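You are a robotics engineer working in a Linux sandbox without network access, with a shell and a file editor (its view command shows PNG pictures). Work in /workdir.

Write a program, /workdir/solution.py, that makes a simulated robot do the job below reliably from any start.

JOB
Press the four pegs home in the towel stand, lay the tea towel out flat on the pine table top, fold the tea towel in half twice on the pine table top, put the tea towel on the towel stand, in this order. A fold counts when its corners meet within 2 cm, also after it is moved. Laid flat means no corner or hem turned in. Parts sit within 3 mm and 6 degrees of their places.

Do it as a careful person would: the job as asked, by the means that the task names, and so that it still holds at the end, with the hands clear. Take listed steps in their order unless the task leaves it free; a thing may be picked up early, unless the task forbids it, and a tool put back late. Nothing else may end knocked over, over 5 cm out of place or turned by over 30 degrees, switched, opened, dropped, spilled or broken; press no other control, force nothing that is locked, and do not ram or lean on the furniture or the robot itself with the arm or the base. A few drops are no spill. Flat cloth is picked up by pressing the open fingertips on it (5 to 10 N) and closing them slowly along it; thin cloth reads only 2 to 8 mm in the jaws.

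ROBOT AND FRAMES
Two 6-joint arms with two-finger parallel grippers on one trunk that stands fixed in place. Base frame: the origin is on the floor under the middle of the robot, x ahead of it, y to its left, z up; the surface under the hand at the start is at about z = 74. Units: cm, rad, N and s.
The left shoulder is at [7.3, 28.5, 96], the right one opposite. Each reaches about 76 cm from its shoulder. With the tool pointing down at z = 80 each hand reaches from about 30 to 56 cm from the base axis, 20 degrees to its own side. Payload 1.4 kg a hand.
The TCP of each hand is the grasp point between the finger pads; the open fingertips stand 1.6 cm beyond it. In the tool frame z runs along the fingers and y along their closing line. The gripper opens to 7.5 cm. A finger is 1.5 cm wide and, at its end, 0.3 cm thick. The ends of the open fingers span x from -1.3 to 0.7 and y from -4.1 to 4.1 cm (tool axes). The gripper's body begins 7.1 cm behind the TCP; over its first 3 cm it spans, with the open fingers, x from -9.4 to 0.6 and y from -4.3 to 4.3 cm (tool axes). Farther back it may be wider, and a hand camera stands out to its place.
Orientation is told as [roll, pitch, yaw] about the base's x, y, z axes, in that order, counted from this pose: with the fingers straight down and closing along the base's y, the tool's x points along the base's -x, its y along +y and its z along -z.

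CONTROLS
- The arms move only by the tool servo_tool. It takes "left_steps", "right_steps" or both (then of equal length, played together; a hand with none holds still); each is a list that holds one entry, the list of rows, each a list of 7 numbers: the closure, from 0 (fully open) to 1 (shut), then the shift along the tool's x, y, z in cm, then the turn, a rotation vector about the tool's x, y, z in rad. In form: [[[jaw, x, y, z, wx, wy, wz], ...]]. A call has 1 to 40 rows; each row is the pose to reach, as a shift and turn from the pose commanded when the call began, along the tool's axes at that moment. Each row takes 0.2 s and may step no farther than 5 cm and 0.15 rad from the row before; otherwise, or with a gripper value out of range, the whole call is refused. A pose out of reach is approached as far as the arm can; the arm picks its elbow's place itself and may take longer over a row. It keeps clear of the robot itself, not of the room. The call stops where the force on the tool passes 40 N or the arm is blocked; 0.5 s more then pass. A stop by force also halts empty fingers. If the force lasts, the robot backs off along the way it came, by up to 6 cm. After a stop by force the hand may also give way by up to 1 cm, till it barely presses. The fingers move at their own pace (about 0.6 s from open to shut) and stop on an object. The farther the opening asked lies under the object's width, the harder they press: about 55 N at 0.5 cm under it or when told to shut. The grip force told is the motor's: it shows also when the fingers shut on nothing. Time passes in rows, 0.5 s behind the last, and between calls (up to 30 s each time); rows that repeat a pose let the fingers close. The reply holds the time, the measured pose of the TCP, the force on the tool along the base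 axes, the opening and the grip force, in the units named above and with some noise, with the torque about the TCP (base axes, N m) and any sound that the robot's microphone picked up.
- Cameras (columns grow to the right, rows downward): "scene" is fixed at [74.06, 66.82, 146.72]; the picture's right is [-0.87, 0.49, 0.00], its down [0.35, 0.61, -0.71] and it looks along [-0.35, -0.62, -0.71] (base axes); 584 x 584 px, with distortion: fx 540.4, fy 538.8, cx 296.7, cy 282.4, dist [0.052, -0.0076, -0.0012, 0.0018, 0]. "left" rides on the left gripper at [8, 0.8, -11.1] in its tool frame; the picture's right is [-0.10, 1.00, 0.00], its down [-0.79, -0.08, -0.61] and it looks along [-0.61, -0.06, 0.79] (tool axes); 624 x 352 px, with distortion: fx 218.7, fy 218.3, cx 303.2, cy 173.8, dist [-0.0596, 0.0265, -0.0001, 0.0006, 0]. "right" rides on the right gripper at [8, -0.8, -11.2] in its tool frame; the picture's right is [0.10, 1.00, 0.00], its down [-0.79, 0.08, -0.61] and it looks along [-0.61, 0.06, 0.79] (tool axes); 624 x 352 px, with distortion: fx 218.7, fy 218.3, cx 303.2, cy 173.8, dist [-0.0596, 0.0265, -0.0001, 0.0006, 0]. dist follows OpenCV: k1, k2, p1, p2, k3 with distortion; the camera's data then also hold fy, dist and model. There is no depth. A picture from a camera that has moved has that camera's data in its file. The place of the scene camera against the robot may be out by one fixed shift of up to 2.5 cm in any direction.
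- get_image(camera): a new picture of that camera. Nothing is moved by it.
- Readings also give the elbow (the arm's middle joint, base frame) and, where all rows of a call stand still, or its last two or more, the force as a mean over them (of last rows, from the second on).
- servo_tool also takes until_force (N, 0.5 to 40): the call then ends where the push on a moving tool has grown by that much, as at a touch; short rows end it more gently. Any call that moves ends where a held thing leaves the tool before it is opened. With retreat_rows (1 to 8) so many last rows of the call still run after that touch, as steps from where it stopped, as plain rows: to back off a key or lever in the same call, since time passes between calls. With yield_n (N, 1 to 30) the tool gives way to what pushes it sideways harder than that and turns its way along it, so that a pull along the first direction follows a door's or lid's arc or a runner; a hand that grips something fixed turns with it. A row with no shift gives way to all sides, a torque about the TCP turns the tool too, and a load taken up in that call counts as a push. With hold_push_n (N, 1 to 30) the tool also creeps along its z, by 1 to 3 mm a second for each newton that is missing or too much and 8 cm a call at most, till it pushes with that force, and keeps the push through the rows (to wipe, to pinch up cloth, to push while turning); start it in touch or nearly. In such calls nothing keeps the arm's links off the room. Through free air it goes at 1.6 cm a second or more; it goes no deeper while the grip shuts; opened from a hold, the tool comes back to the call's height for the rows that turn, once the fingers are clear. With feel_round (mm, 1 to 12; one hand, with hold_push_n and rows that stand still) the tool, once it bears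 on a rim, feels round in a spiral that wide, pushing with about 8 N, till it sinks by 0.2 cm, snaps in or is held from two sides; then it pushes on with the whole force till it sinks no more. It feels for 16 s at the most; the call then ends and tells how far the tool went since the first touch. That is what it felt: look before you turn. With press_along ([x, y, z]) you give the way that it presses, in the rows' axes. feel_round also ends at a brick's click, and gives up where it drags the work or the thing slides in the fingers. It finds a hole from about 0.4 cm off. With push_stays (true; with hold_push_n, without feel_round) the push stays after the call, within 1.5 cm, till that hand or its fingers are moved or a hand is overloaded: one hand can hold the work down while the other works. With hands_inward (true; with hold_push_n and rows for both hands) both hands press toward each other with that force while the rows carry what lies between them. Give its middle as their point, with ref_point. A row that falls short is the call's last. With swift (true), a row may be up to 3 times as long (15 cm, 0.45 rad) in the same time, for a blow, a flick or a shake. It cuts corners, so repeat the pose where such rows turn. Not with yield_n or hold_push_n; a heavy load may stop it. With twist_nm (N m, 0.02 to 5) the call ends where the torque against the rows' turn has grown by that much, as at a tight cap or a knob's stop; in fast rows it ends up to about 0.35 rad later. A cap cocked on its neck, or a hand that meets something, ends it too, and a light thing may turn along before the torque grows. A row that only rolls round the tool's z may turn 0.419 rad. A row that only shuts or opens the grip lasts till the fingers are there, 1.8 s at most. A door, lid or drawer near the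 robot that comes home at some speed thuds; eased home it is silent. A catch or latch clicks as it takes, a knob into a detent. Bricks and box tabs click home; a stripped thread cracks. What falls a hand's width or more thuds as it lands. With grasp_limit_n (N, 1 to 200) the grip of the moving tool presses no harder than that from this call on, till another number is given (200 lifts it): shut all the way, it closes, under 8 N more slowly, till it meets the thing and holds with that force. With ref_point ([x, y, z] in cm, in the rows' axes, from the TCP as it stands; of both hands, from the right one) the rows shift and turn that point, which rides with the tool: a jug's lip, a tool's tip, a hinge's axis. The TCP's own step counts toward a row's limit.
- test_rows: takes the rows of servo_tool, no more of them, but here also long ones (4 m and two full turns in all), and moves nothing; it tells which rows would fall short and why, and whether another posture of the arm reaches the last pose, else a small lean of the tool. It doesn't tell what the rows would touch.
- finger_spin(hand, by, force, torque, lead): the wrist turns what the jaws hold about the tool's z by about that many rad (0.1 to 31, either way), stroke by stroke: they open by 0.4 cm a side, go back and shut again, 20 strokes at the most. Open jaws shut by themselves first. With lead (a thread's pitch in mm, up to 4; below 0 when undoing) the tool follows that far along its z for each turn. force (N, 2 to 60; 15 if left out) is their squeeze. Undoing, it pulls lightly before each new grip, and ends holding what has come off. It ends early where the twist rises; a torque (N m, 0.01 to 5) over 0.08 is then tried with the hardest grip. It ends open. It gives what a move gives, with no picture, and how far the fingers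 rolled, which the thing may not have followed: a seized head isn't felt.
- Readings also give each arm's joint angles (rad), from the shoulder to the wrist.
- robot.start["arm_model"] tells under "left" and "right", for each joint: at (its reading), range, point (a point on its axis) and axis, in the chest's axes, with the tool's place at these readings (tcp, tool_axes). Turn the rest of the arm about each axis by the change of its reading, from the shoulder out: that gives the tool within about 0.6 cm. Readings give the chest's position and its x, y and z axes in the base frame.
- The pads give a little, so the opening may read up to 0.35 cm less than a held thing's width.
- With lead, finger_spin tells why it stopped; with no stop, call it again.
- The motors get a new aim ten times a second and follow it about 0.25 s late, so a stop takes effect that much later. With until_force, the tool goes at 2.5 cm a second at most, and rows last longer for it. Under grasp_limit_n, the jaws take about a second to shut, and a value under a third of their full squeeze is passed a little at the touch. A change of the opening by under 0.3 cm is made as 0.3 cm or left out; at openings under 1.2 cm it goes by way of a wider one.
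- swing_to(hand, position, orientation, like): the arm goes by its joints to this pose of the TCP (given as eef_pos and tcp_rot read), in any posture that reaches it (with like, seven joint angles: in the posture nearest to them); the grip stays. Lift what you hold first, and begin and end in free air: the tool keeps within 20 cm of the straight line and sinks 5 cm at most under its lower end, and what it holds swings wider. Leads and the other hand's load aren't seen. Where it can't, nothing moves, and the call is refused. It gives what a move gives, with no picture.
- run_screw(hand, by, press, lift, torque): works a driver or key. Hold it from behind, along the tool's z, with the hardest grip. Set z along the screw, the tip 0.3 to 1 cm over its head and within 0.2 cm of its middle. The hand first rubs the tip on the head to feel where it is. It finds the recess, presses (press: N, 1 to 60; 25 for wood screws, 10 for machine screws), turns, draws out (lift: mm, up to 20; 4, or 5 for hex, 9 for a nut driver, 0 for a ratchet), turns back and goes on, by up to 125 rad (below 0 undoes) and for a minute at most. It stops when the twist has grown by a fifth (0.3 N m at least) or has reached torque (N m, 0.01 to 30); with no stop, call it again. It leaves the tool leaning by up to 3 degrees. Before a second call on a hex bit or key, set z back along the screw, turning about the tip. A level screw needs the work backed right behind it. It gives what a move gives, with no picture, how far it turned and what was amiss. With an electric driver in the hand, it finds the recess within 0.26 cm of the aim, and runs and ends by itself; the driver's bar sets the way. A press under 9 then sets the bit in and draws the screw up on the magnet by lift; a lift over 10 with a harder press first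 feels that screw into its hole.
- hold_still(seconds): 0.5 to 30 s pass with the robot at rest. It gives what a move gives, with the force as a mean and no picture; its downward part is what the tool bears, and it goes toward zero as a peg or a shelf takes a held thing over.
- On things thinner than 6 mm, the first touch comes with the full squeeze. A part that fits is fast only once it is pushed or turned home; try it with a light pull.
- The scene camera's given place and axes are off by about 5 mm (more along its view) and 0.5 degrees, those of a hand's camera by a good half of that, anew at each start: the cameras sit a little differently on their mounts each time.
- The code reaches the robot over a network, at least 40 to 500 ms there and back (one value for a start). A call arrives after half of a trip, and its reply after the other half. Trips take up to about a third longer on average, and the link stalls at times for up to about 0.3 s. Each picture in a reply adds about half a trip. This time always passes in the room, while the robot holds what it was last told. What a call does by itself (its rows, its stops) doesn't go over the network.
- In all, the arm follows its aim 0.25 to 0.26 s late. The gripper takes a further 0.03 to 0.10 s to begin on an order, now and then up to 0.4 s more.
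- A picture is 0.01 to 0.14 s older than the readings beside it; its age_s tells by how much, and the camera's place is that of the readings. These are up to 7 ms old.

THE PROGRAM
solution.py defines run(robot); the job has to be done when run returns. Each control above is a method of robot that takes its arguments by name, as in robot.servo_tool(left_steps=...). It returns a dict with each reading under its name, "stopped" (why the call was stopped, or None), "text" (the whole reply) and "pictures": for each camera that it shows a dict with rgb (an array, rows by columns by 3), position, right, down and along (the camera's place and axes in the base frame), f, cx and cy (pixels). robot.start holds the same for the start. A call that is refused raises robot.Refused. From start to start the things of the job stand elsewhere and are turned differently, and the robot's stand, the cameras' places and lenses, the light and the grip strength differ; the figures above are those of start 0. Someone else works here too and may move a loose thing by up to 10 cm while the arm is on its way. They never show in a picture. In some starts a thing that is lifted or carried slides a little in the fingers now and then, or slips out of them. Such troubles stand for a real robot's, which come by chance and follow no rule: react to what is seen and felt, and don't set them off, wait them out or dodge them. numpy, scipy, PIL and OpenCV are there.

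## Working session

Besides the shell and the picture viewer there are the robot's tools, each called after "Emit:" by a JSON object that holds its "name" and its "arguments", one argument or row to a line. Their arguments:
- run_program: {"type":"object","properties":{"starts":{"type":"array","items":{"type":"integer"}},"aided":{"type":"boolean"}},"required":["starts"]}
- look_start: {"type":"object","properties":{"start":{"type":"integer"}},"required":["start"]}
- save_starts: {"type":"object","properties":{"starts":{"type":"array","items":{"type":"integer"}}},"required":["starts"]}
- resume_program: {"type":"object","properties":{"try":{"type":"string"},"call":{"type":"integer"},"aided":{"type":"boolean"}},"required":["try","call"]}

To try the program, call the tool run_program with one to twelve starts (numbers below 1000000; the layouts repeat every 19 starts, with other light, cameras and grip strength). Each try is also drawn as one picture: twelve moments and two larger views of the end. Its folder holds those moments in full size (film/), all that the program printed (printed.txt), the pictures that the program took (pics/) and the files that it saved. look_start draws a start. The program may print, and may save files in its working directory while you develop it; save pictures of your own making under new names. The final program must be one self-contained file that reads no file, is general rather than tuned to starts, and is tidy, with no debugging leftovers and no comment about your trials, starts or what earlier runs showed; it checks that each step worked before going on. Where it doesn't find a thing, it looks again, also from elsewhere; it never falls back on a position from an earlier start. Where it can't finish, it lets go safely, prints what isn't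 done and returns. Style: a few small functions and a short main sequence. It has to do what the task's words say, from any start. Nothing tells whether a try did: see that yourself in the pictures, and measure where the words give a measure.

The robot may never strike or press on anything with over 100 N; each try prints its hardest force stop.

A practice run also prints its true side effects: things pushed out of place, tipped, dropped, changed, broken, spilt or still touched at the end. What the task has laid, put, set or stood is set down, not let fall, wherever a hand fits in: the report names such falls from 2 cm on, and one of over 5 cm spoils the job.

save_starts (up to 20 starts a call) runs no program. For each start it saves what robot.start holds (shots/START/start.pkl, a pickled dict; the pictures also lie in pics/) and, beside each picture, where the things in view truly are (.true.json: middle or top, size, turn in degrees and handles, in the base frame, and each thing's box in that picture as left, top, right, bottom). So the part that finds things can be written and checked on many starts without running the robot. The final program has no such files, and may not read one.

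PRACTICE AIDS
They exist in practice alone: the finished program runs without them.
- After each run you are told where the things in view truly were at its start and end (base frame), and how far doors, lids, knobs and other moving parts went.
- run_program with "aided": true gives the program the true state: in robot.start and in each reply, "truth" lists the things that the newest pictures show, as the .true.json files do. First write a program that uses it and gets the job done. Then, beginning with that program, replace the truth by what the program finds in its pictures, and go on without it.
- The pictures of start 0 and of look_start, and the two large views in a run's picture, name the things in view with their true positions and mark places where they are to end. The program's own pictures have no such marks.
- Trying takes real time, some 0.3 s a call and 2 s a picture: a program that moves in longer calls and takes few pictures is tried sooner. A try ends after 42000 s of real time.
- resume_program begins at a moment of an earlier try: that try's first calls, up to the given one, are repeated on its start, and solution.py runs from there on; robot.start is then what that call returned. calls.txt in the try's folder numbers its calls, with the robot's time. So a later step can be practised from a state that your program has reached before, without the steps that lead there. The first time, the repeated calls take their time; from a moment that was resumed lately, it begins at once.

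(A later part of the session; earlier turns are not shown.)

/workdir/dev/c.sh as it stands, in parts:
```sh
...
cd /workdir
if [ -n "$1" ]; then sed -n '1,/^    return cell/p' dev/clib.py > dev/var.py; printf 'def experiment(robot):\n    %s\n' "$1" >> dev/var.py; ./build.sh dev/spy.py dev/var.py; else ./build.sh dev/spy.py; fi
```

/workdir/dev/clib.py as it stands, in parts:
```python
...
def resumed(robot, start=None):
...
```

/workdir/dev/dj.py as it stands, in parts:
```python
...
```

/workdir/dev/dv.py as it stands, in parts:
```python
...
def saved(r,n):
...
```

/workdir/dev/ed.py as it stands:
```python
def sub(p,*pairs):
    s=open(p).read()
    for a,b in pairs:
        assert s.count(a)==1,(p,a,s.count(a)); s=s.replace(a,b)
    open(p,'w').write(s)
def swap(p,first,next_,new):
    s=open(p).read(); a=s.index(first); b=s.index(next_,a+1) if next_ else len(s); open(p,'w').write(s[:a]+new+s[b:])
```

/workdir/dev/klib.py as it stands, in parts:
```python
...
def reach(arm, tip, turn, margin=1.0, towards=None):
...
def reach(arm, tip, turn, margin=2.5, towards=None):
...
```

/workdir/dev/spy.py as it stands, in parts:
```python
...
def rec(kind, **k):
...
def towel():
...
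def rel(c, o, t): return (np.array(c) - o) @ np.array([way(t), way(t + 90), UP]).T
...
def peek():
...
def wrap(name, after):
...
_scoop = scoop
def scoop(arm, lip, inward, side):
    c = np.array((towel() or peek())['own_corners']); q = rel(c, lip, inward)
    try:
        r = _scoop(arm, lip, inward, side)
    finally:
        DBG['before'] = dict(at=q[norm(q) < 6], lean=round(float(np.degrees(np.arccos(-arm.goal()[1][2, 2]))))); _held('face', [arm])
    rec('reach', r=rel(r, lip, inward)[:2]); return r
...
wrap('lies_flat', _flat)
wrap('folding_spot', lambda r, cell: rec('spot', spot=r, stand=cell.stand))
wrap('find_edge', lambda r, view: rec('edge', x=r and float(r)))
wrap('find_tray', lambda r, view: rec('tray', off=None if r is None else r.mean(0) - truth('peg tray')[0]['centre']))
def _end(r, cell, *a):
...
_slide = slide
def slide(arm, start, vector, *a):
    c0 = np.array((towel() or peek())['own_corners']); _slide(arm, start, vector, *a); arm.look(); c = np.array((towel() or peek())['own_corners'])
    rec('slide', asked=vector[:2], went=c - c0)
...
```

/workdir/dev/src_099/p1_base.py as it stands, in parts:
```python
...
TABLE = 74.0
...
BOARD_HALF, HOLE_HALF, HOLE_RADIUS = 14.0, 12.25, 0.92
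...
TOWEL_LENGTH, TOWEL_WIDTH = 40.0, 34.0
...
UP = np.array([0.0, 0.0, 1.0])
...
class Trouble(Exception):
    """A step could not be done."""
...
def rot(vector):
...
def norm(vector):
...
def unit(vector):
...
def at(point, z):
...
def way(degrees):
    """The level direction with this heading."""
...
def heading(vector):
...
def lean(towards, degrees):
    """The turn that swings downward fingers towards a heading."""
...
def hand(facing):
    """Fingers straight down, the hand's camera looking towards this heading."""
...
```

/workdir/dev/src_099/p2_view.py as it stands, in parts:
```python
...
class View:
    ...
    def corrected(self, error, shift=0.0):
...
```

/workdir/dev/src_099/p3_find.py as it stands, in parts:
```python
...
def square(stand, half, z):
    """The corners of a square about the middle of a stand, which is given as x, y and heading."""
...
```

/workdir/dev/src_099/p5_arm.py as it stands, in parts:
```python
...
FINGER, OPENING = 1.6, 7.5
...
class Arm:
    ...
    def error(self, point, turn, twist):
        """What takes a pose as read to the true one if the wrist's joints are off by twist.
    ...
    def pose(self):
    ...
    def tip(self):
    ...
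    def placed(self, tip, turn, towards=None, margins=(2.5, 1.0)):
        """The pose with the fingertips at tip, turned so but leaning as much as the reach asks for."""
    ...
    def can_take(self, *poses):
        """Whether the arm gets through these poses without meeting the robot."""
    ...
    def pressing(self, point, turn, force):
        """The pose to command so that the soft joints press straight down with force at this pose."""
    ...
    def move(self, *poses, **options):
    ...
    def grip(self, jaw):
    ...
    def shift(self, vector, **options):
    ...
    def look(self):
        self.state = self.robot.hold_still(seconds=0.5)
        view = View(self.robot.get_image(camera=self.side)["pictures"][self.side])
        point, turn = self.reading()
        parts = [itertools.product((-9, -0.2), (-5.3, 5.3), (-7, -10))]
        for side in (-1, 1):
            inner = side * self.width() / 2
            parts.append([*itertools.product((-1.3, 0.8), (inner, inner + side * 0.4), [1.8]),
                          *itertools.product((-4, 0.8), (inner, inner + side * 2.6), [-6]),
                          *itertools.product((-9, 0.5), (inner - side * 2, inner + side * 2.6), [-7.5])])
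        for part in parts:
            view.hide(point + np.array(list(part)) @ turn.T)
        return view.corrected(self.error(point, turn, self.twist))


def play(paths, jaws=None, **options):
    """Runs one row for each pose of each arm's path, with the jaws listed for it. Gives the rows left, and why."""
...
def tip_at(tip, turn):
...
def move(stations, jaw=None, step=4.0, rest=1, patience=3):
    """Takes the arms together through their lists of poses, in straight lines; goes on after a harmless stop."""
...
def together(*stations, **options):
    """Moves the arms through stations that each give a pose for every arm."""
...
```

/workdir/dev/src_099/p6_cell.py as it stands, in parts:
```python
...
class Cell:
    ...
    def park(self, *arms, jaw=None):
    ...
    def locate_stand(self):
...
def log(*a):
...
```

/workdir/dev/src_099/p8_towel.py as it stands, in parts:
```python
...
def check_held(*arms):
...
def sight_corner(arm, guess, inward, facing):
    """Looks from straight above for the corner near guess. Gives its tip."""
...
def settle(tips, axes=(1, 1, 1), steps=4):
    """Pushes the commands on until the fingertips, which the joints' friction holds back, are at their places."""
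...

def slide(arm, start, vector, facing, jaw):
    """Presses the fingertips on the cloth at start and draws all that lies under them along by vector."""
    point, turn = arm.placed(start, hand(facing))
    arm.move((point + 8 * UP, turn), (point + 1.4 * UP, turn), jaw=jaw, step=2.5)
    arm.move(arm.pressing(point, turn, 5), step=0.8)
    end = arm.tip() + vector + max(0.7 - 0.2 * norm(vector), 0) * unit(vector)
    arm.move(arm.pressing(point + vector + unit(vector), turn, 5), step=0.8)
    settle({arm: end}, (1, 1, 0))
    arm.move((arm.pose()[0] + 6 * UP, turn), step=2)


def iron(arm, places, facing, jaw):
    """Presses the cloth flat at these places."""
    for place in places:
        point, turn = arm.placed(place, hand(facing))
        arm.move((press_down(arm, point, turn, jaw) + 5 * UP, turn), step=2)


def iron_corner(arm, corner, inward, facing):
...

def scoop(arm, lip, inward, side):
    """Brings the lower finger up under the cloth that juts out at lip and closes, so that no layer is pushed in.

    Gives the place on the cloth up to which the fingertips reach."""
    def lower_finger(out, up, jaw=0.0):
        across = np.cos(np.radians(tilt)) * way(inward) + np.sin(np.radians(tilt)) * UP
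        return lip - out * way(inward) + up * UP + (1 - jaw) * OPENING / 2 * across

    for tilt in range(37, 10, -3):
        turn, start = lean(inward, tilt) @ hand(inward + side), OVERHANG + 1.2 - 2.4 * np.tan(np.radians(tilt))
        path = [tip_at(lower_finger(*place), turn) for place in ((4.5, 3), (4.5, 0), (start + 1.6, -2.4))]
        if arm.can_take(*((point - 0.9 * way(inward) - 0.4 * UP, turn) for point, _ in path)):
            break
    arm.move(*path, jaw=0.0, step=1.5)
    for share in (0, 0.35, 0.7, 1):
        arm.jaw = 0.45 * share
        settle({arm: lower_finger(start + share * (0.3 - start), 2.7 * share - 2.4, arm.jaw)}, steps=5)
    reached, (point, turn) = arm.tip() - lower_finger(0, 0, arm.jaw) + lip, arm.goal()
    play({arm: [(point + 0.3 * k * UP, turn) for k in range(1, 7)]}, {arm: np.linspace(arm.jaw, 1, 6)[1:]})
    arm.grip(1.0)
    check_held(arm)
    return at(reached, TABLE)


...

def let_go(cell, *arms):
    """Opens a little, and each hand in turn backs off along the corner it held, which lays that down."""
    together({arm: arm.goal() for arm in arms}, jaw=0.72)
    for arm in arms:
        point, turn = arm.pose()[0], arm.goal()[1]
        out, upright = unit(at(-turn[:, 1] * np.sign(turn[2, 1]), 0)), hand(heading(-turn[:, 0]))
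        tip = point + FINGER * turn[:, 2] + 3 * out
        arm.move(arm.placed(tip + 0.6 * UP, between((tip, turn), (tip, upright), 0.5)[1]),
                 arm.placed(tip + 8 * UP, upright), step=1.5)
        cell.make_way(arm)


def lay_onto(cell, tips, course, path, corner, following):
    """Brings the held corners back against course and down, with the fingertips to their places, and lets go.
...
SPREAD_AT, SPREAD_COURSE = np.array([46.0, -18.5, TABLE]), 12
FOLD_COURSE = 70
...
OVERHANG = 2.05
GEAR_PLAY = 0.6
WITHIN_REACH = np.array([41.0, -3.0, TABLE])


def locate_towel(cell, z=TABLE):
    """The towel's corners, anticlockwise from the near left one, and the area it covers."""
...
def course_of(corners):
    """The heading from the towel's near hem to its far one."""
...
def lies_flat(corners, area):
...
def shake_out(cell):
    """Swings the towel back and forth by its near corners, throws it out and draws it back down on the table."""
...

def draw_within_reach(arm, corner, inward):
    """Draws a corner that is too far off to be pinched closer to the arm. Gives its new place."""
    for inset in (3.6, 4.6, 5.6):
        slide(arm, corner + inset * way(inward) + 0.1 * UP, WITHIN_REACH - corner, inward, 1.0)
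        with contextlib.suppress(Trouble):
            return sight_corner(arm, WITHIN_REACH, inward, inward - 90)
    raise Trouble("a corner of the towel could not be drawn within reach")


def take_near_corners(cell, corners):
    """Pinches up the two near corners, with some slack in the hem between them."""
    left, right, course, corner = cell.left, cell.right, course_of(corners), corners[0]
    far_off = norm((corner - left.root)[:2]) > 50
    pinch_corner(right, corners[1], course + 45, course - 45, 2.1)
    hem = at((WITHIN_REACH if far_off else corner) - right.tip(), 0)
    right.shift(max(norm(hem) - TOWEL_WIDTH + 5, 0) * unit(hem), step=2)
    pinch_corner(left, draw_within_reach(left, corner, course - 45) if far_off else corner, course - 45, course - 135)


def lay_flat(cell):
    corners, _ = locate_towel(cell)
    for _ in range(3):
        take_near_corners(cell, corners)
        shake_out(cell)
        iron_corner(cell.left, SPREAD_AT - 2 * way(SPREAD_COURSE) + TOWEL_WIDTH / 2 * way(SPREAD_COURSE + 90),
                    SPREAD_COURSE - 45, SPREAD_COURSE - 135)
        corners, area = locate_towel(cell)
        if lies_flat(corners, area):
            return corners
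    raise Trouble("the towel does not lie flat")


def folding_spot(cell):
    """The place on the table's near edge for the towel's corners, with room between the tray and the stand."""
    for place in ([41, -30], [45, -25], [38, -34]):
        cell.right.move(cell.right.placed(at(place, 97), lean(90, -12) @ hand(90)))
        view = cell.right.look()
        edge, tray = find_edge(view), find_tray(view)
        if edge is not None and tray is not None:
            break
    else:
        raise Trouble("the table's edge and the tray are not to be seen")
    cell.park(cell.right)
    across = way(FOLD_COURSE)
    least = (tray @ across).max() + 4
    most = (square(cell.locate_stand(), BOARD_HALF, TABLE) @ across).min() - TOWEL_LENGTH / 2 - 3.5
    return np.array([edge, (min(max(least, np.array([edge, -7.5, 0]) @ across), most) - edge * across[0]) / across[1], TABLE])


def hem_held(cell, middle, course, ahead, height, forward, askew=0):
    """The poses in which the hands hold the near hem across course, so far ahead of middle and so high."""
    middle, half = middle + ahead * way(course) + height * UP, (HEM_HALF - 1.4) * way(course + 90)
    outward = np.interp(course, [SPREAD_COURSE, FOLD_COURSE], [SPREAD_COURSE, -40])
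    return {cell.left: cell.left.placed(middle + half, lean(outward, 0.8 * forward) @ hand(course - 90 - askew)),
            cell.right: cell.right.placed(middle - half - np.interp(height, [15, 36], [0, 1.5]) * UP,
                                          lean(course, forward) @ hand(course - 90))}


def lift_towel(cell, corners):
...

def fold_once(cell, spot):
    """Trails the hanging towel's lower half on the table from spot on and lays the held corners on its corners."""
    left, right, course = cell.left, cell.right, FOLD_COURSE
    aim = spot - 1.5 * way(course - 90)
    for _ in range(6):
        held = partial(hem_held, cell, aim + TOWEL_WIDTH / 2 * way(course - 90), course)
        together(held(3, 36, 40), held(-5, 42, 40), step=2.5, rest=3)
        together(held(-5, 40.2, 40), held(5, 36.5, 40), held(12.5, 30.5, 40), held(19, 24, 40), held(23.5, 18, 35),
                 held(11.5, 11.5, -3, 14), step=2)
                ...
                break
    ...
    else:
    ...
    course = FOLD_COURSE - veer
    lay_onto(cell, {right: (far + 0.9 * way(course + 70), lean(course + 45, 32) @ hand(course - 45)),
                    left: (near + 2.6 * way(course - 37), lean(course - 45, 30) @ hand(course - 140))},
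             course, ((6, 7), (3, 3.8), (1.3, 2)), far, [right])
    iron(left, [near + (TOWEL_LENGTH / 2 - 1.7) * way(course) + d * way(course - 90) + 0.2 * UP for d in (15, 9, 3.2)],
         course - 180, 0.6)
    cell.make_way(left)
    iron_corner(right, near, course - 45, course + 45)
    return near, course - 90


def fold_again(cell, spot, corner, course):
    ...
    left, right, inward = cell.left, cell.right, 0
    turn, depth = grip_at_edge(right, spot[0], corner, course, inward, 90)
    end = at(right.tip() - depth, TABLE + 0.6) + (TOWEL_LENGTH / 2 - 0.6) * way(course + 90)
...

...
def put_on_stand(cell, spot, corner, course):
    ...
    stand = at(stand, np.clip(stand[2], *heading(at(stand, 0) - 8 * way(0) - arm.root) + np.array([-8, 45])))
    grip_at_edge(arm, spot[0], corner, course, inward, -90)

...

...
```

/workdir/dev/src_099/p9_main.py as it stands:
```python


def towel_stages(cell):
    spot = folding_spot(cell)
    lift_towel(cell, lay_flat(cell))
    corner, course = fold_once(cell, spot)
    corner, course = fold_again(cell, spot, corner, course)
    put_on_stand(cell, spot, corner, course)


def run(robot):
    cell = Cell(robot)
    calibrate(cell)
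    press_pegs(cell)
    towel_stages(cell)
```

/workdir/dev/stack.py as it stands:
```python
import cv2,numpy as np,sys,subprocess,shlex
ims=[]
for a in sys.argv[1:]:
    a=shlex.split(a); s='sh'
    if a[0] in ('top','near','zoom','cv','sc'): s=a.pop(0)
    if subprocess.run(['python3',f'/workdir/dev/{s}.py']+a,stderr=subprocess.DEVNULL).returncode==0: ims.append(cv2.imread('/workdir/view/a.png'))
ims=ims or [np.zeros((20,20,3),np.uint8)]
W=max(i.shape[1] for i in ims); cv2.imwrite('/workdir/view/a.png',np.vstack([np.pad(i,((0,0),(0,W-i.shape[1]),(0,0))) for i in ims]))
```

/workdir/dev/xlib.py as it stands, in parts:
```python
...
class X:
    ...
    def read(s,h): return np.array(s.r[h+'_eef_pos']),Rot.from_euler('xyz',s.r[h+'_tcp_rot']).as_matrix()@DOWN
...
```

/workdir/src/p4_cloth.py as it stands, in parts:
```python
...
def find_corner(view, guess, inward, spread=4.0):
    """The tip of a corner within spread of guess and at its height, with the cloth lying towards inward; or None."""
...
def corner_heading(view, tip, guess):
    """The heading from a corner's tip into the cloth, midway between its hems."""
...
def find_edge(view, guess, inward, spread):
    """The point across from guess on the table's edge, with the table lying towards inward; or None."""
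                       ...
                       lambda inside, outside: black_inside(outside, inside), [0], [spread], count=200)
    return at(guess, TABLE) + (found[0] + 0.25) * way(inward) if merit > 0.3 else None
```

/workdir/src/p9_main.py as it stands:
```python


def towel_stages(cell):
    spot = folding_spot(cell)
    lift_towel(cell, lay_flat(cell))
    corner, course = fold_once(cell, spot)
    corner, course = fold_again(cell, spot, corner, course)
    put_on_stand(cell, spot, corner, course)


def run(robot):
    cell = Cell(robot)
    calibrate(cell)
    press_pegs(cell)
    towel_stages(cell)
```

View /workdir/view/a.png

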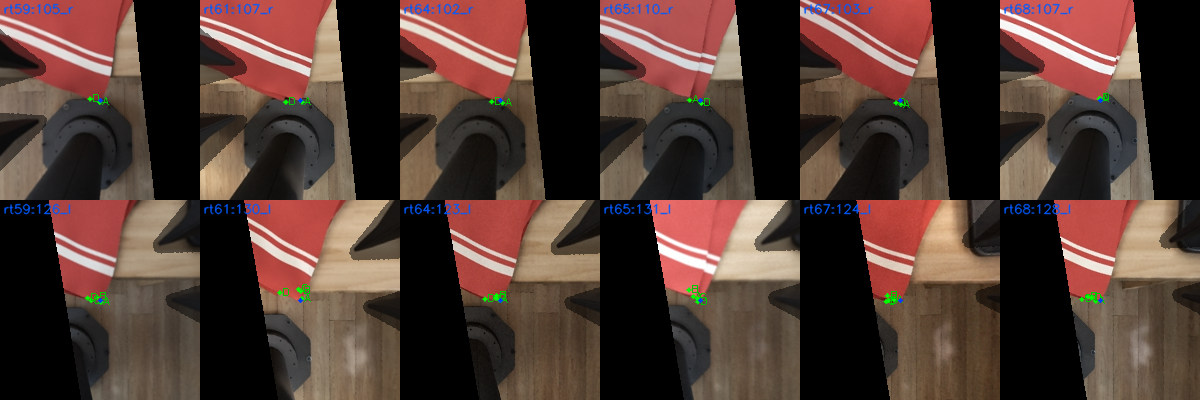

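```bash
cd /workdir; python3 - <<'E'
exec(open('dev/ed.py').read())
sub('src/p4_cloth.py',("return at(guess, TABLE) + (found[0] + 0.25) * way(inward) if merit > 0.3 else None","return at(guess, TABLE) + (found[0] + 0.2) * way(inward) if merit > 0.25 else None"))
sub('src/p5_arm.py',("""        return view.corrected(self.error(point, turn, self.twist))""","""        self.view = view.corrected(self.error(point, turn, self.twist))
        return self.view"""))
swap('src/p8_towel.py','def slide(','def iron(','''def slide(arm, start, vector, facing, jaw, escort=None):
    """Presses the fingertips on the cloth at start and draws all that lies under them along by vector.

    The escort is the other arm with the pose that it goes to meanwhile."""
    point, turn = arm.placed(start, hand(facing))
    arm.move((point + 8 * UP, turn), (point + 1.4 * UP, turn), jaw=jaw, step=2.5)
    arm.move(arm.pressing(point, turn, 5), step=0.8)
    end = arm.tip() + vector + max(0.7 - 0.2 * norm(vector), 0) * unit(vector)
    together({arm: arm.pressing(point + vector + unit(vector), turn, 5), **(escort or {})}, step=0.8)
    settle({arm: end}, (1, 1, 0))
    arm.move((arm.pose()[0] + 6 * UP, turn), step=2)


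''')
swap('src/p8_towel.py','def scoop(','def let_go(','''def scoop(arm, lip, overhang, inward, side):
    """Brings the lower finger up under the cloth that juts out at lip and closes, so that no layer is pushed in.

    Gives the place on the cloth up to which the fingertips reach."""
    def lower_finger(out, up, jaw=0.0):
        across = np.cos(np.radians(tilt)) * way(inward) + np.sin(np.radians(tilt)) * UP
        return lip - out * way(inward) + up * UP + (1 - jaw) * OPENING / 2 * across

    for tilt in range(37, 10, -3):
        turn, start = lean(inward, tilt) @ hand(inward + side), overhang + 1.2 - 2.4 * np.tan(np.radians(tilt))
        path = [tip_at(lower_finger(*place), turn) for place in ((4.5, 3), (4.5, 0), (start + 1.6, -2.4))]
        if arm.can_take(*((point - 0.9 * way(inward) - 0.4 * UP, turn) for point, _ in path)):
            break
    arm.move(*path, jaw=0.0, step=1.5)
    for share in (0, 0.35, 0.7, 1):
        arm.jaw = 0.45 * share
        settle({arm: lower_finger(start + share * (0.3 - start), 2.7 * share - 2.4, arm.jaw)}, steps=5)
    reached, (point, turn) = arm.tip() - lower_finger(0, 0, arm.jaw) + lip, arm.goal()
    play({arm: [(point + 0.3 * k * UP, turn) for k in range(1, 7)]}, {arm: np.linspace(arm.jaw, 1, 6)[1:]})
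    arm.grip(1.0)
    check_held(arm)
    return at(reached, TABLE)


def grip_at_edge(arm, edge, corner, diagonal, approaches, side, single=False):
    """Slides a corner out over an edge of the table, given by a point and its inward heading, and takes it by its faces.

    Gives the hand's turn, the way from the corner to the fingertips and the corner's heading."""
    (point, normal), inward = edge, np.clip(diagonal, *approaches)
    inset, height, jaw = (5.3, 0.1, 0.8) if single else (8, 0.5, 0.5)
    for attempt in range(5):
        corner = sight_corner(arm, corner, diagonal, inward + side)
        diagonal = corner_heading(arm.view, corner, diagonal) if single else diagonal
        inward, overhang = np.clip(diagonal, *approaches), (point - corner) @ way(normal)
        if OVERHANG - 0.5 < overhang < OVERHANG + 0.4 + 0.5 * (attempt > 0) or attempt == 4:
            break
        miss = (overhang - OVERHANG) * way(normal)
        slide(arm, at(corner, TABLE + height) + inset * way(diagonal), miss, inward + side, jaw)
        corner = corner + miss
    clear = 0.5 * abs(np.tan(np.radians(inward - normal)))
    lip = at(corner, TABLE) + overhang / (way(diagonal) @ way(normal)) * way(diagonal) - clear * way(inward)
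    log('edge grip', arm.side, attempt, overhang, diagonal, inward)
    depth = at(scoop(arm, lip, (lip - corner) @ way(inward), inward, side) - corner, 0)
    return arm.goal()[1], depth, diagonal


''')
swap('src/p8_towel.py','def draw_within_reach(','def hem_held(','''def take_near_corners(cell, corners):
    """The right hand takes its corner at the table's right edge, then the left hand takes its own at the near edge."""
    left, right, course = cell.left, cell.right, course_of(corners)
    grips = {right: grip_at_edge(right, cell.side_edge, corners[1], course + 45, (60, 90), -90, True)}
    right.shift(3 * UP, step=2)
    corner, goal = sight_corner(left, corners[0], course - 45, course - 90), cell.spot + [1, 4, 0]
    slide(left, corner + 3.6 * way(course - 45) + 0.1 * UP, goal - corner, course - 45, 1.0,
          {right: right.placed(goal + 27 * way(-45) + 7 * UP, right.goal()[1])})
    grips[left] = grip_at_edge(left, (cell.spot, 0), goal, -30, (-30, 0), -90, True)
    left.shift(3 * UP + 3 * way(0), step=2)
    return grips


def lay_flat(cell):
    corners, _ = locate_towel(cell)
    for _ in range(3):
        take_near_corners(cell, corners)
        shake_out(cell)
        corners, area = locate_towel(cell)
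        if lies_flat(corners, area):
            return corners
    raise Trouble("the towel does not lie flat")


def survey(cell, find, facing, places):
    """What find makes of the right hand's picture, at the first of these places that shows it."""
    for place in places:
        cell.right.move(cell.right.placed(np.array(place), lean(facing, -12) @ hand(facing)))
        found = find(cell.right.look())
        if found is not None:
            return found
    raise Trouble("the table's edges and the tray are not to be seen")


def find_room(cell):
    """Finds the table's right edge, and the spot on its near edge with room between the tray and the stand."""
    above_tray = [41, -30, 97], [45, -25, 97], [38, -34, 97], [43, -27, 103]
    tray = survey(cell, find_tray, 90, above_tray)
    edge = survey(cell, lambda view: find_edge(view, [31, -17], 0, 8), 90, above_tray)[0]
    cell.side_edge = survey(cell, lambda view: find_edge(view, [48, -45], 90, 8), -30,
                            ([51, -45, 86], [49, -42, 92], [53, -47, 90])), 90
    cell.park(cell.right)
    across = way(FOLD_COURSE)
    least = (tray @ across).max() + 4
    most = (square(cell.locate_stand(), BOARD_HALF, TABLE) @ across).min() - TOWEL_LENGTH / 2 - 3.5
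    chosen = min(max(least, np.array([edge, -7.5, 0]) @ across), most)
    cell.spot = np.array([edge, (chosen - edge * across[0]) / across[1], TABLE])
    log('room', cell.spot, cell.side_edge[0])


''')
sub('src/p8_towel.py',
("WITHIN_REACH = np.array([41.0, -3.0, TABLE])\n",""),
("""    take_near_corners(cell, corners)
    together(hem_held(cell, corners[:2].mean(0), course_of(corners), 4, 20, 20),
             hem_held(cell, SPREAD_AT, FOLD_COURSE - 30, -2, 42, 45), step=2.5)
""","""    grips = take_near_corners(cell, corners)
    together(hem_held(cell, SPREAD_AT, FOLD_COURSE - 35, -4, 20, 20),
             hem_held(cell, SPREAD_AT, FOLD_COURSE - 30, -2, 42, 45), step=2.5)
    return grips
"""),
("def fold_once(cell, spot):","def fold_once(cell, spot, grips):"),
("""    lay_onto(cell, {right: (far + 0.9 * way(course + 70), lean(course + 45, 32) @ hand(course - 45)),
                    left: (near + 2.6 * way(course - 37), lean(course - 45, 30) @ hand(course - 140))},
             course, ((6, 7), (3, 3.8), (1.3, 2)), far, [right])
""","""    tips = {}
    for arm, corner, diagonal in ((right, far, course + 45), (left, near, course - 45)):
        turn, depth, was = grips[arm]
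        swing = rot(np.radians(diagonal - was) * UP)
        tips[arm] = corner + swing @ depth + 0.3 * way(diagonal), swing @ turn
    lay_onto(cell, tips, course, ((6, 7), (3, 3.8), (1.3, 2)), far, [right])
"""),
("    iron_corner(right, near, course - 45, course + 45)\n    return near","    return near"),
("turn, depth = grip_at_edge(right, spot[0], corner, course, inward, 90)","turn, depth, _ = grip_at_edge(right, (spot, 0), corner, course + 45, (0, 0), 90)"),
("    grip_at_edge(arm, spot[0], corner, course, inward, -90)","    grip_at_edge(arm, (spot, 0), corner, course + 45, (0, 15), -90)"),
("""    spot = folding_spot(cell)
    lift_towel(cell, lay_flat(cell))
    corner, course = fold_once(cell, spot)
""","""    find_room(cell)
    spot = cell.spot
    corner, course = fold_once(cell, spot, lift_towel(cell, lay_flat(cell)))
"""))
sub('dev/spy.py',("def scoop(arm, lip, inward, side):","def scoop(arm, lip, overhang, inward, side):"),("r = _scoop(arm, lip, inward, side)","r = _scoop(arm, lip, overhang, inward, side)"),
("wrap('folding_spot', lambda r, cell: rec('spot', spot=r, stand=cell.stand))\nwrap('find_edge', lambda r, view: rec('edge', x=r and float(r)))\n",""),
("def slide(arm, start, vector, *a):\n    c0 = np.array((towel() or peek())['own_corners']); _slide(arm, start, vector, *a); arm.look(); c = np.array((towel() or peek())['own_corners'])","def slide(arm, start, vector, *a):\n    c0 = np.array((towel() or peek())['own_corners']); _slide(arm, start, vector, *a); arm.look(); c = np.array((towel() or peek())['own_corners'])"),
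)
open('dev/spy.py','a').write('''def _ironed(r, *a):
    T = peek(); c = np.array(T['own_corners']); t = r[1] + 90; rec('iron1', AD=rel(c[0], c[3], t), BC=rel(c[1], c[2], t), top=T['top_z'] - 74)
wrap('fold_once', _ironed)
''')
E
grep -n "DONE" runs/099_start68/log.txt | tail -1 | cut -c1-40; sed -n 238,250p runs/099_start68/calls.txt | cut -c1-100
```

```text
42: 350.9 c239 p64 DONE [true [37.3, 27.
238 350.9 s hold_still
239 351.2 s get_image
240 353.1 s servo_tool
241 356.3 s servo_tool
242 357.6 s hold_still
243 357.9 s get_image
244 361.5 s servo_tool
245 361.8 s get_image
246 363.9 s servo_tool
247 364.1 s get_image
248 367.1 s servo_tool
249 368.4 s hold_still
250 368.8 s get_imageTraceback (most recent call last):
  File "<stdin>", line 117, in <module>
  File "<string>", line 4, in sub
AssertionError: ('src/p8_towel.py', '    spot = folding_spot(cell)\n    lift_towel(cell, lay_flat(cell))\n    corner, course = fold_once(cell, spot)\n', 0)
```

```bash
cd /workdir; grep -n -A8 "def towel_stages" src/p8_towel.py | cat -A | cut -c1-100; grep -n "^def " src/p8_towel.py | cut -c1-70 | tr '\n' ' '
```

```text
5:def holds_cloth(arm): 9:def check_held(*arms): 14:def sight_corner(arm, guess, inward, facing): 25:def pinch_pose(arm, edge, inward, facing, inset, gap=0.8): 36:def close_slowly(arm, pose): 40:def press_down(arm, point, turn, jaw): 48:def pinch(arm, point, turn, jaw): 56:def pinch_corner(arm, guess, inward, facing, bite=2.6): 65:def settle(tips, axes=(1, 1, 1), steps=4): 74:def slide(arm, start, vector, facing, jaw, escort=None): 87:def iron(arm, places, facing, jaw): 94:def iron_corner(arm, corner, inward, facing): 99:def scoop(arm, lip, overhang, inward, side): 123:def grip_at_edge(arm, edge, corner, diagonal, approaches, side, si 145:def let_go(cell, *arms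): 157:def lay_onto(cell, tips, course, path, corner, following): 189:def locate_towel(cell, z=TABLE): 205:def course_of(corners): 210:def lies_flat(corners, area): 215:def shake_out(cell): 243:def take_near_corners(cell, corners): 256:def lay_flat(cell): 267:def survey(cell, find, facing, places): 277:def find_room(cell): 293:def hem_held(cell, middle, course, ahead, height, forward, askew=0 302:def lift_towel(cell, corners): 308:def fold_once(cell, spot): 340:def fold_again(cell, spot, corner, course): 379:def put_on_stand(cell, spot, corner, course): 
```

```bash
cd /workdir; python3 - <<'E'
exec(open('dev/ed.py').read())
sub('src/p8_towel.py',
("WITHIN_REACH = np.array([41.0, -3.0, TABLE])\n",""),
("""    take_near_corners(cell, corners)
    together(hem_held(cell, corners[:2].mean(0), course_of(corners), 4, 20, 20),
             hem_held(cell, SPREAD_AT, FOLD_COURSE - 30, -2, 42, 45), step=2.5)
""","""    grips = take_near_corners(cell, corners)
    together(hem_held(cell, SPREAD_AT, FOLD_COURSE - 35, -4, 20, 20),
             hem_held(cell, SPREAD_AT, FOLD_COURSE - 30, -2, 42, 45), step=2.5)
    return grips
"""),
("def fold_once(cell, spot):","def fold_once(cell, spot, grips):"),
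("""    lay_onto(cell, {right: (far + 0.9 * way(course + 70), lean(course + 45, 32) @ hand(course - 45)),
                    left: (near + 2.6 * way(course - 37), lean(course - 45, 30) @ hand(course - 140))},
             course, ((6, 7), (3, 3.8), (1.3, 2)), far, [right])
""","""    tips = {}
    for arm, corner, diagonal in ((right, far, course + 45), (left, near, course - 45)):
        turn, depth, was = grips[arm]
        swing = rot(np.radians(diagonal - was) * UP)
        tips[arm] = corner + swing @ depth + 0.3 * way(diagonal), swing @ turn
    lay_onto(cell, tips, course, ((6, 7), (3, 3.8), (1.3, 2)), far, [right])
"""),
("    iron_corner(right, near, course - 45, course + 45)\n    return near","    return near"),
("turn, depth = grip_at_edge(right, spot[0], corner, course, inward, 90)","turn, depth, _ = grip_at_edge(right, (spot, 0), corner, course + 45, (0, 0), 90)"),
("    grip_at_edge(arm, spot[0], corner, course, inward, -90)","    grip_at_edge(arm, (spot, 0), corner, course + 45, (0, 15), -90)"))
sub('src/p9_main.py',("""    spot = folding_spot(cell)
    lift_towel(cell, lay_flat(cell))
    corner, course = fold_once(cell, spot)
""","""    find_room(cell)
    spot = cell.spot
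    corner, course = fold_once(cell, spot, lift_towel(cell, lay_flat(cell)))
"""))
sub('dev/spy.py',("def scoop(arm, lip, inward, side):","def scoop(arm, lip, overhang, inward, side):"),("r = _scoop(arm, lip, inward, side)","r = _scoop(arm, lip, overhang, inward, side)"),
("wrap('folding_spot', lambda r, cell: rec('spot', spot=r, stand=cell.stand))\nwrap('find_edge', lambda r, view: rec('edge', x=r and float(r)))\n",""))
open('dev/spy.py','a').write('''def _ironed(r, *a):
    T = peek(); c = np.array(T['own_corners']); t = r[1] + 90; rec('iron1', AD=rel(c[0], c[3], t), BC=rel(c[1], c[2], t), top=T['top_z'] - 74)
wrap('fold_once', _ironed)
''')
E
cat > dev/g1.py <<'E'
def experiment(robot):
    cell = resumed(robot)
    find_room(cell)
    corner, course = fold_once(cell, cell.spot, lift_towel(cell, lay_flat(cell)))
E
python3 dev/mk.py 099_start68 dev/g1.py
```

```text
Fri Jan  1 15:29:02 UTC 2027
```

Emit:
{"name": "resume_program", "arguments": {
  "try": "099_start68",
  "call": 240,
  "aided": true
}}

```text
start 68: the program ran to its end; ended at 472 s after 84 calls; force stops 0; side effects: tea towel is still touched; picture: runs/100_start68/film.png
truly, at the start (base frame, cm): towel stand middle [51.5, 37.4, 74.8], turned -100.0 degrees; pine peg middle [36.8, -21.0, 77.4], turned -94.0 degrees; pine peg middle [36.4, -26.2, 77.4], turned -94.0 degrees; pine peg middle [36.1, -31.4, 77.4], turned -94.0 degrees; pine peg middle [35.8, -36.5, 77.4], turned -94.0 degrees; tea towel middle [58.4, -30.1, 75.2], its own corners [[44.1, -16.2, 74.1], [46.0, -40.5, 74.1], [71.2, -42.8, 74.1], [70.9, -19.5, 74.1]], 48% lying open; pine table top top [69.5, 40.0, 74.0], turned -90.0 degrees; towel stand top [51.5, 37.4, 75.7], turned -100.0 degrees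; peg tray middle [36.3, -28.8, 74.6], turned -94.0 degrees
truly, at the end (base frame, cm): towel stand middle [51.5, 37.4, 74.8], turned -100.0 degrees; pine peg middle [41.7, 51.6, 77.5], turned 4.0 degrees; pine peg middle [65.7, 47.2, 77.5], turned -3.0 degrees; pine peg middle [61.3, 23.2, 77.5], turned -16.0 degrees; pine peg middle [37.3, 27.6, 77.5], turned -3.0 degrees; tea towel middle [49.9, -18.9, 74.8], its own corners [[27.7, -3.1, 74.6], [48.3, -24.4, 83.0], [65.9, -37.9, 74.1], [67.4, -4.6, 74.1]], 75% lying open; pine table top top [69.5, 40.0, 74.0], turned -90.0 degrees; towel stand top [51.5, 37.4, 75.7], turned -100.0 degrees; peg tray middle [35.6, -28.7, 74.6], turned -90.0 degrees
<run_path>.Trouble: left hand out of reach, approached as far as the arm can: row 1 (row 1: the arm would meet the robot's body; short by 1.2 cm and 0
real s 218
```

```bash
cd /workdir; R=$(ls runs | tail -1); echo $R; cut -c1-200 runs/$R/log.txt | tail -30; python3 dev/dj.py $R corner,slide,face,flat,release,fold1,iron1 | cut -c1-230
```

```text
100_start68
  File "solution.py", line 1401, in experiment
    corner, course = fold_once(cell, cell.spot, lift_towel(cell, lay_flat(cell)))
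                                                                 ~~~~~~~~^^^^^^
  File "solution.py", line 1092, in lay_flat
    take_near_corners(cell, corners)
    ~~~~~~~~~~~~~~~~~^^^^^^^^^^^^^^^
  File "solution.py", line 1084, in take_near_corners
    grips[left] = grip_at_edge(left, (cell.spot, 0), goal, -30, (-30, 0), -90, True)
                  ~~~~~~~~~~~~^^^^^^^^^^^^^^^^^^^^^^^^^^^^^^^^^^^^^^^^^^^^^^^^^^^^^^
  File "solution.py", line 975, in grip_at_edge
    depth = at(scoop(arm, lip, (lip - corner) @ way(inward), inward, side) - corner, 0)
               ~~~~~^^^^^^^^^^^^^^^^^^^^^^^^^^^^^^^^^^^^^^^^^^^^^^^^^^^^^^
  File "solution.py", line 1339, in scoop
    r = _scoop(arm, lip, overhang, inward, side)
  File "solution.py", line 946, in scoop
    arm.move(*path, jaw=0.0, step=1.5)
    ~~~~~~~~^^^^^^^^^^^^^^^^^^^^^^^^^^
  File "solution.py", line 477, in move
    move({self: poses}, **options)
    ~~~~^^^^^^^^^^^^^^^^^^^^^^^^^^
  File "solution.py", line 553, in move
    move({arm: path[-max(left - rest, 1):] for arm, path in paths.items()}, None, step + 0.1, rest, patience)
    ~~~~^^^^^^^^^^^^^^^^^^^^^^^^^^^^^^^^^^^^^^^^^^^^^^^^^^^^^^^^^^^^^^^^^^^^^^^^^^^^^^^^^^^^^^^^^^^^^^^^^^^^^
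  File "solution.py", line 553, in move
    move({arm: path[-max(left - rest, 1):] for arm, path in paths.items()}, None, step + 0.1, rest, patience)
    ~~~~^^^^^^^^^^^^^^^^^^^^^^^^^^^^^^^^^^^^^^^^^^^^^^^^^^^^^^^^^^^^^^^^^^^^^^^^^^^^^^^^^^^^^^^^^^^^^^^^^^^^^
  File "solution.py", line 552, in move
    raise Trouble(why)
<run_path>.Trouble: left hand out of reach, approached as far as the arm can: row 1 (row 1: the arm would meet the robot's body; short by 1.2 cm and 0.07 rad)

68 corner n6 c17 which B inward 39 found [46.1 -40.3] true [[-0.2 -0.1 0.1]]
68 slide n7 c23 asked [-0.0 -6.6] went [[-2.5 -0.2 0.0] [-1.2 -5.9 -0.2] [0.3 -0.2 0.0] [0.0 0.0 0.0]]
68 corner n8 c26 which B inward 39 found [45.0 -46.2] true [[-0.2 -0.0 -0.1]]
68 slide n9 c33 asked [-0.0 -0.7] went [[0.0 -0.1 0.0] [0.4 -1.1 -1.2] [0.0 0.0 0.0] [0.0 0.0 0.0]]
68 corner n10 c36 which B inward 37 found [45.0 -47.2] true [[0.0 -0.4 -1.3]]
68 face n12 c51 side right w 0.2 jaws [[-0.2 -0.1 -2.7]] at [[-3.1 0.7 -1.3]] lean 37
68 corner n13 c55 which A inward -51 found [42.0 -17.3] true [[-1.0 0.4 0.1]]
68 slide n14 c61 asked [-11.7 13.8] went [[-11.3 13.7 0.8] [1.1 20.8 0.5] [-4.7 3.2 0.0] [-1.0 12.0 0.0]]
68 corner n15 c64 which A inward -30 found [30.2 -3.1] true [[-0.1 0.6 0.9]]
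68 slide n16 c71 asked [-3.0 -0.0] went [[-2.7 -0.5 -0.3] [0.0 0.0 0.1] [-0.9 1.9 0.0] [-2.5 2.9 0.0]]
68 corner n17 c74 which A inward -39 found [27.5 -3.4] true [[-0.0 0.4 0.6]]
68 face n19 c84 side left w 7.5 jaws [] at [[-1.8 0.6 0.6]] lean 11
```

```bash
cd /workdir; grep -E "edge grip|room" runs/100_start68/log.txt; python3 - <<'E'
exec(open('/workdir/dev/dv.py').read())
for n in range(5,20):
    v=saved('100_start68',n); t=[t for t in v.truth if t['name']=='peg tray']
    if t: print(v.name,t[0]['centre'],t[0]['yaw'],end=' | ')
E
python3 dev/stack.py "cv 100_start68 6,8,10,13,15,17 200 14" "100_start68 11,12,14,18 300 full"
```

```text
 370.4 c12 p4 room [29.25, -7.5, 74.0] [48.0, -44.88, 74.0]
 404.4 c36 p10 edge grip right 2 2.34 42.84 60.0
 464.2 c74 p17 edge grip left 1 1.79 -34.16 -30.0
005_scene [36.3, -28.8, 74.6] -94.0 | 006_right [36.3, -28.8, 74.6] -94.0 | 007_right [36.3, -28.8, 74.6] -94.0 | 008_right [36.3, -28.8, 74.6] -94.0 | 009_right [36.3, -28.8, 74.6] -94.0 | 010_right [36.3, -28.8, 74.6] -94.0 | 011_scene [36.3, -28.8, 74.6] -94.0 | 012_right [36.3, -28.8, 74.6] -94.0 | 013_left [36.3, -28.8, 74.6] -94.0 | 014_left [35.6, -28.7, 74.6] -90.0 | 015_left [35.6, -28.7, 74.6] -90.0 | 016_left [35.6, -28.7, 74.6] -90.0 | 017_left [35.6, -28.7, 74.6] -90.0 | 018_scene [35.6, -28.7, 74.6] -90.0 | 019_left [35.6, -28.7, 74.6] -90.0 | 
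```

View /workdir/view/a.png

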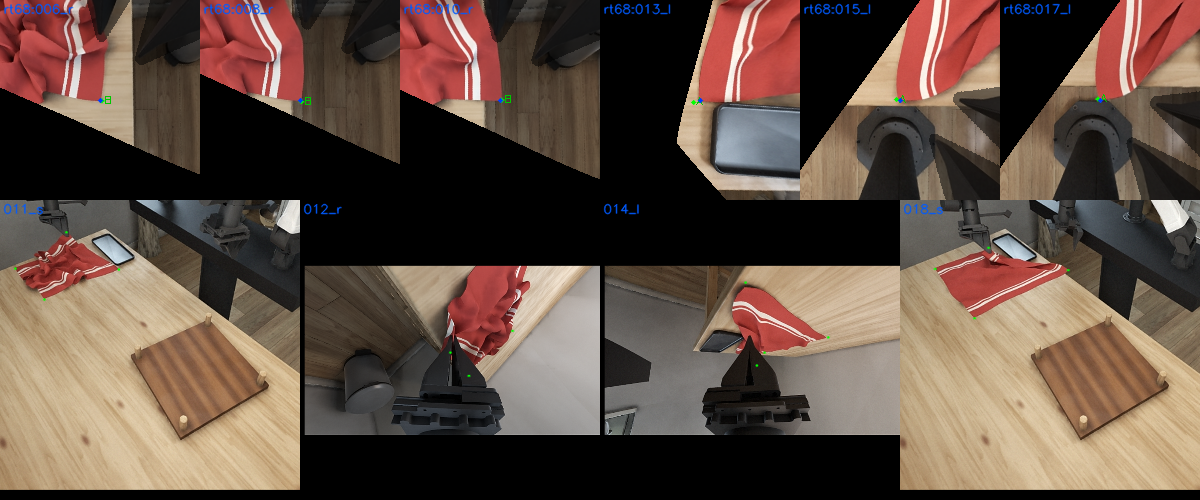

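```bash
cd /workdir; python3 - <<'E'
exec(open('dev/ed.py').read())
swap('src/p8_towel.py','def grip_at_edge(','def let_go(','''def grip_at_edge(arm, edge, corner, diagonal, inward, side, single=False):
    """Slides a corner out over an edge of the table, given by a point and its inward heading, and takes it by its faces.

    Gives the way from the corner to the fingertips and the corner's heading."""
    point, normal = edge
    wanted, inset, height, jaw = (1.8, 5.3, 0.1, 0.8) if single else (OVERHANG, 8, 0.5, 0.5)
    for attempt in range(5):
        corner = sight_corner(arm, corner, diagonal, inward + side)
        diagonal = corner_heading(arm.view, corner, diagonal) if single else diagonal
        overhang = (point - corner) @ way(normal)
        if -0.5 < overhang - wanted < 0.4 + 0.5 * (attempt > 0) or attempt == 4:
            break
        miss = (overhang - wanted) * way(normal)
        slide(arm, at(corner, TABLE + height) + inset * way(diagonal), miss, inward + side, jaw)
        corner = corner + miss
    middle, clear = way(np.clip(diagonal, inward - 25, inward + 25)), 0.5 * abs(np.tan(np.radians(inward - normal)))
    lip = at(corner, TABLE) + overhang / (middle @ way(normal)) * middle - clear * way(inward)
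    log('edge grip', arm.side, attempt, overhang, diagonal, inward)
    return at(scoop(arm, lip, (lip - corner) @ way(inward), inward, side) - corner, 0), diagonal


''')
swap('src/p8_towel.py','def take_near_corners(','def lay_flat(','''def draw_corner(arm, guess, diagonal, facing, goal, escort=None):
    corner = sight_corner(arm, guess, diagonal, facing)
    slide(arm, corner + 3.6 * way(diagonal) + 0.1 * UP, goal - corner, facing, 1.0, escort)


def take_near_corners(cell, corners):
    """The right hand takes its corner at the table's right edge, then the left hand takes its own at the near edge."""
    left, right, course = cell.left, cell.right, course_of(corners)
    goal = np.array([51, cell.side_edge[0][1] + 0.5, TABLE])
    draw_corner(right, corners[1], course + 45, -30, goal)
    grips = {right: grip_at_edge(right, cell.side_edge, goal, course + 45, 60, -90, True)}
    right.shift(3 * UP, step=2)
    corner = find_towel_corner(cell, corners[0])
    for goal, other in (([12, 6, 0], [22, -22, 8]), ([0.5, 6, 0], [20, -13, 9])):
        draw_corner(left, corner, -35, -60, cell.spot + goal, {right: right.placed(cell.spot + other, right.goal()[1])})
        corner = cell.spot + goal
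    grips[left] = grip_at_edge(left, (cell.spot, 0), corner, -35, 0, -90, True)
    left.shift(3 * UP + 3 * way(0), step=2)
    return grips


def find_towel_corner(cell, guess):
    """Where the near left corner has got to."""
    cell.left.move(cell.left.placed(at(guess, TABLE + 17) + 5 * way(-60), lean(-60, -10) @ hand(-60)))
    found = find_corner(cell.left.look(), guess + 4 * way(-90), -35, 12)
    return guess if found is None else found


''')
sub('src/p8_towel.py',
("""    tips = {}
    for arm, corner, diagonal in ((right, far, course + 45), (left, near, course - 45)):
        turn, depth, was = grips[arm]
        swing = rot(np.radians(diagonal - was) * UP)
        tips[arm] = corner + swing @ depth + 0.3 * way(diagonal), swing @ turn
""","""    tips = {}
    for arm, corner, diagonal in ((right, far, course + 45), (left, near, course - 45)):
        depth, was = grips[arm]
        tips[arm] = (corner + rot(np.radians(diagonal - was) * UP) @ depth + 0.3 * way(diagonal),
                     lean(diagonal, 31) @ hand(diagonal - 92))
"""),
("    turn, depth, _ = grip_at_edge(right, (spot, 0), corner, course + 45, (0, 0), 90)\n","    depth, _ = grip_at_edge(right, (spot, 0), corner, course + 45, inward, 90)\n    turn = right.goal()[1]\n"),
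("    grip_at_edge(arm, (spot, 0), corner, course + 45, (0, 15), -90)","    grip_at_edge(arm, (spot, 0), corner, course + 45, inward, -90)"))
E
python3 dev/mk.py 099_start68 dev/g1.py
```

```text
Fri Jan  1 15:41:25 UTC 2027
```

Emit:
{"name": "resume_program", "arguments": {
  "try": "099_start68",
  "call": 240,
  "aided": true
}}

```text
start 68: the program ran to its end; ended at 771 s after 273 calls; force stops 0; side effects: none; picture: runs/101_start68/film.png
truly, at the start (base frame, cm): towel stand middle [51.5, 37.4, 74.8], turned -100.0 degrees; pine peg middle [36.8, -21.0, 77.4], turned -94.0 degrees; pine peg middle [36.4, -26.2, 77.4], turned -94.0 degrees; pine peg middle [36.1, -31.4, 77.4], turned -94.0 degrees; pine peg middle [35.8, -36.5, 77.4], turned -94.0 degrees; tea towel middle [58.4, -30.1, 75.2], its own corners [[44.1, -16.2, 74.1], [46.0, -40.5, 74.1], [71.2, -42.8, 74.1], [70.9, -19.5, 74.1]], 48% lying open; pine table top top [69.5, 40.0, 74.0], turned -90.0 degrees; towel stand top [51.5, 37.4, 75.7], turned -100.0 degrees; peg tray middle [36.3, -28.8, 74.6], turned -94.0 degrees
truly, at the end (base frame, cm): towel stand middle [51.5, 37.4, 74.8], turned -100.0 degrees; pine peg middle [41.7, 51.6, 77.5], turned 4.0 degrees; pine peg middle [65.7, 47.2, 77.5], turned -3.0 degrees; pine peg middle [61.3, 23.2, 77.5], turned -16.0 degrees; pine peg middle [37.3, 27.6, 77.5], turned -3.0 degrees; tea towel middle [45.8, -7.0, 74.6], its own corners [[27.1, -10.2, 73.9], [58.1, -20.9, 74.3], [58.8, -21.3, 74.1], [27.4, -10.5, 73.3]], 52% lying open; pine table top top [69.5, 40.0, 74.0], turned -90.0 degrees; towel stand top [51.5, 37.4, 75.7], turned -100.0 degrees; peg tray middle [37.4, -9.9, 74.6], turned -74.0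 degrees
real s 849
```

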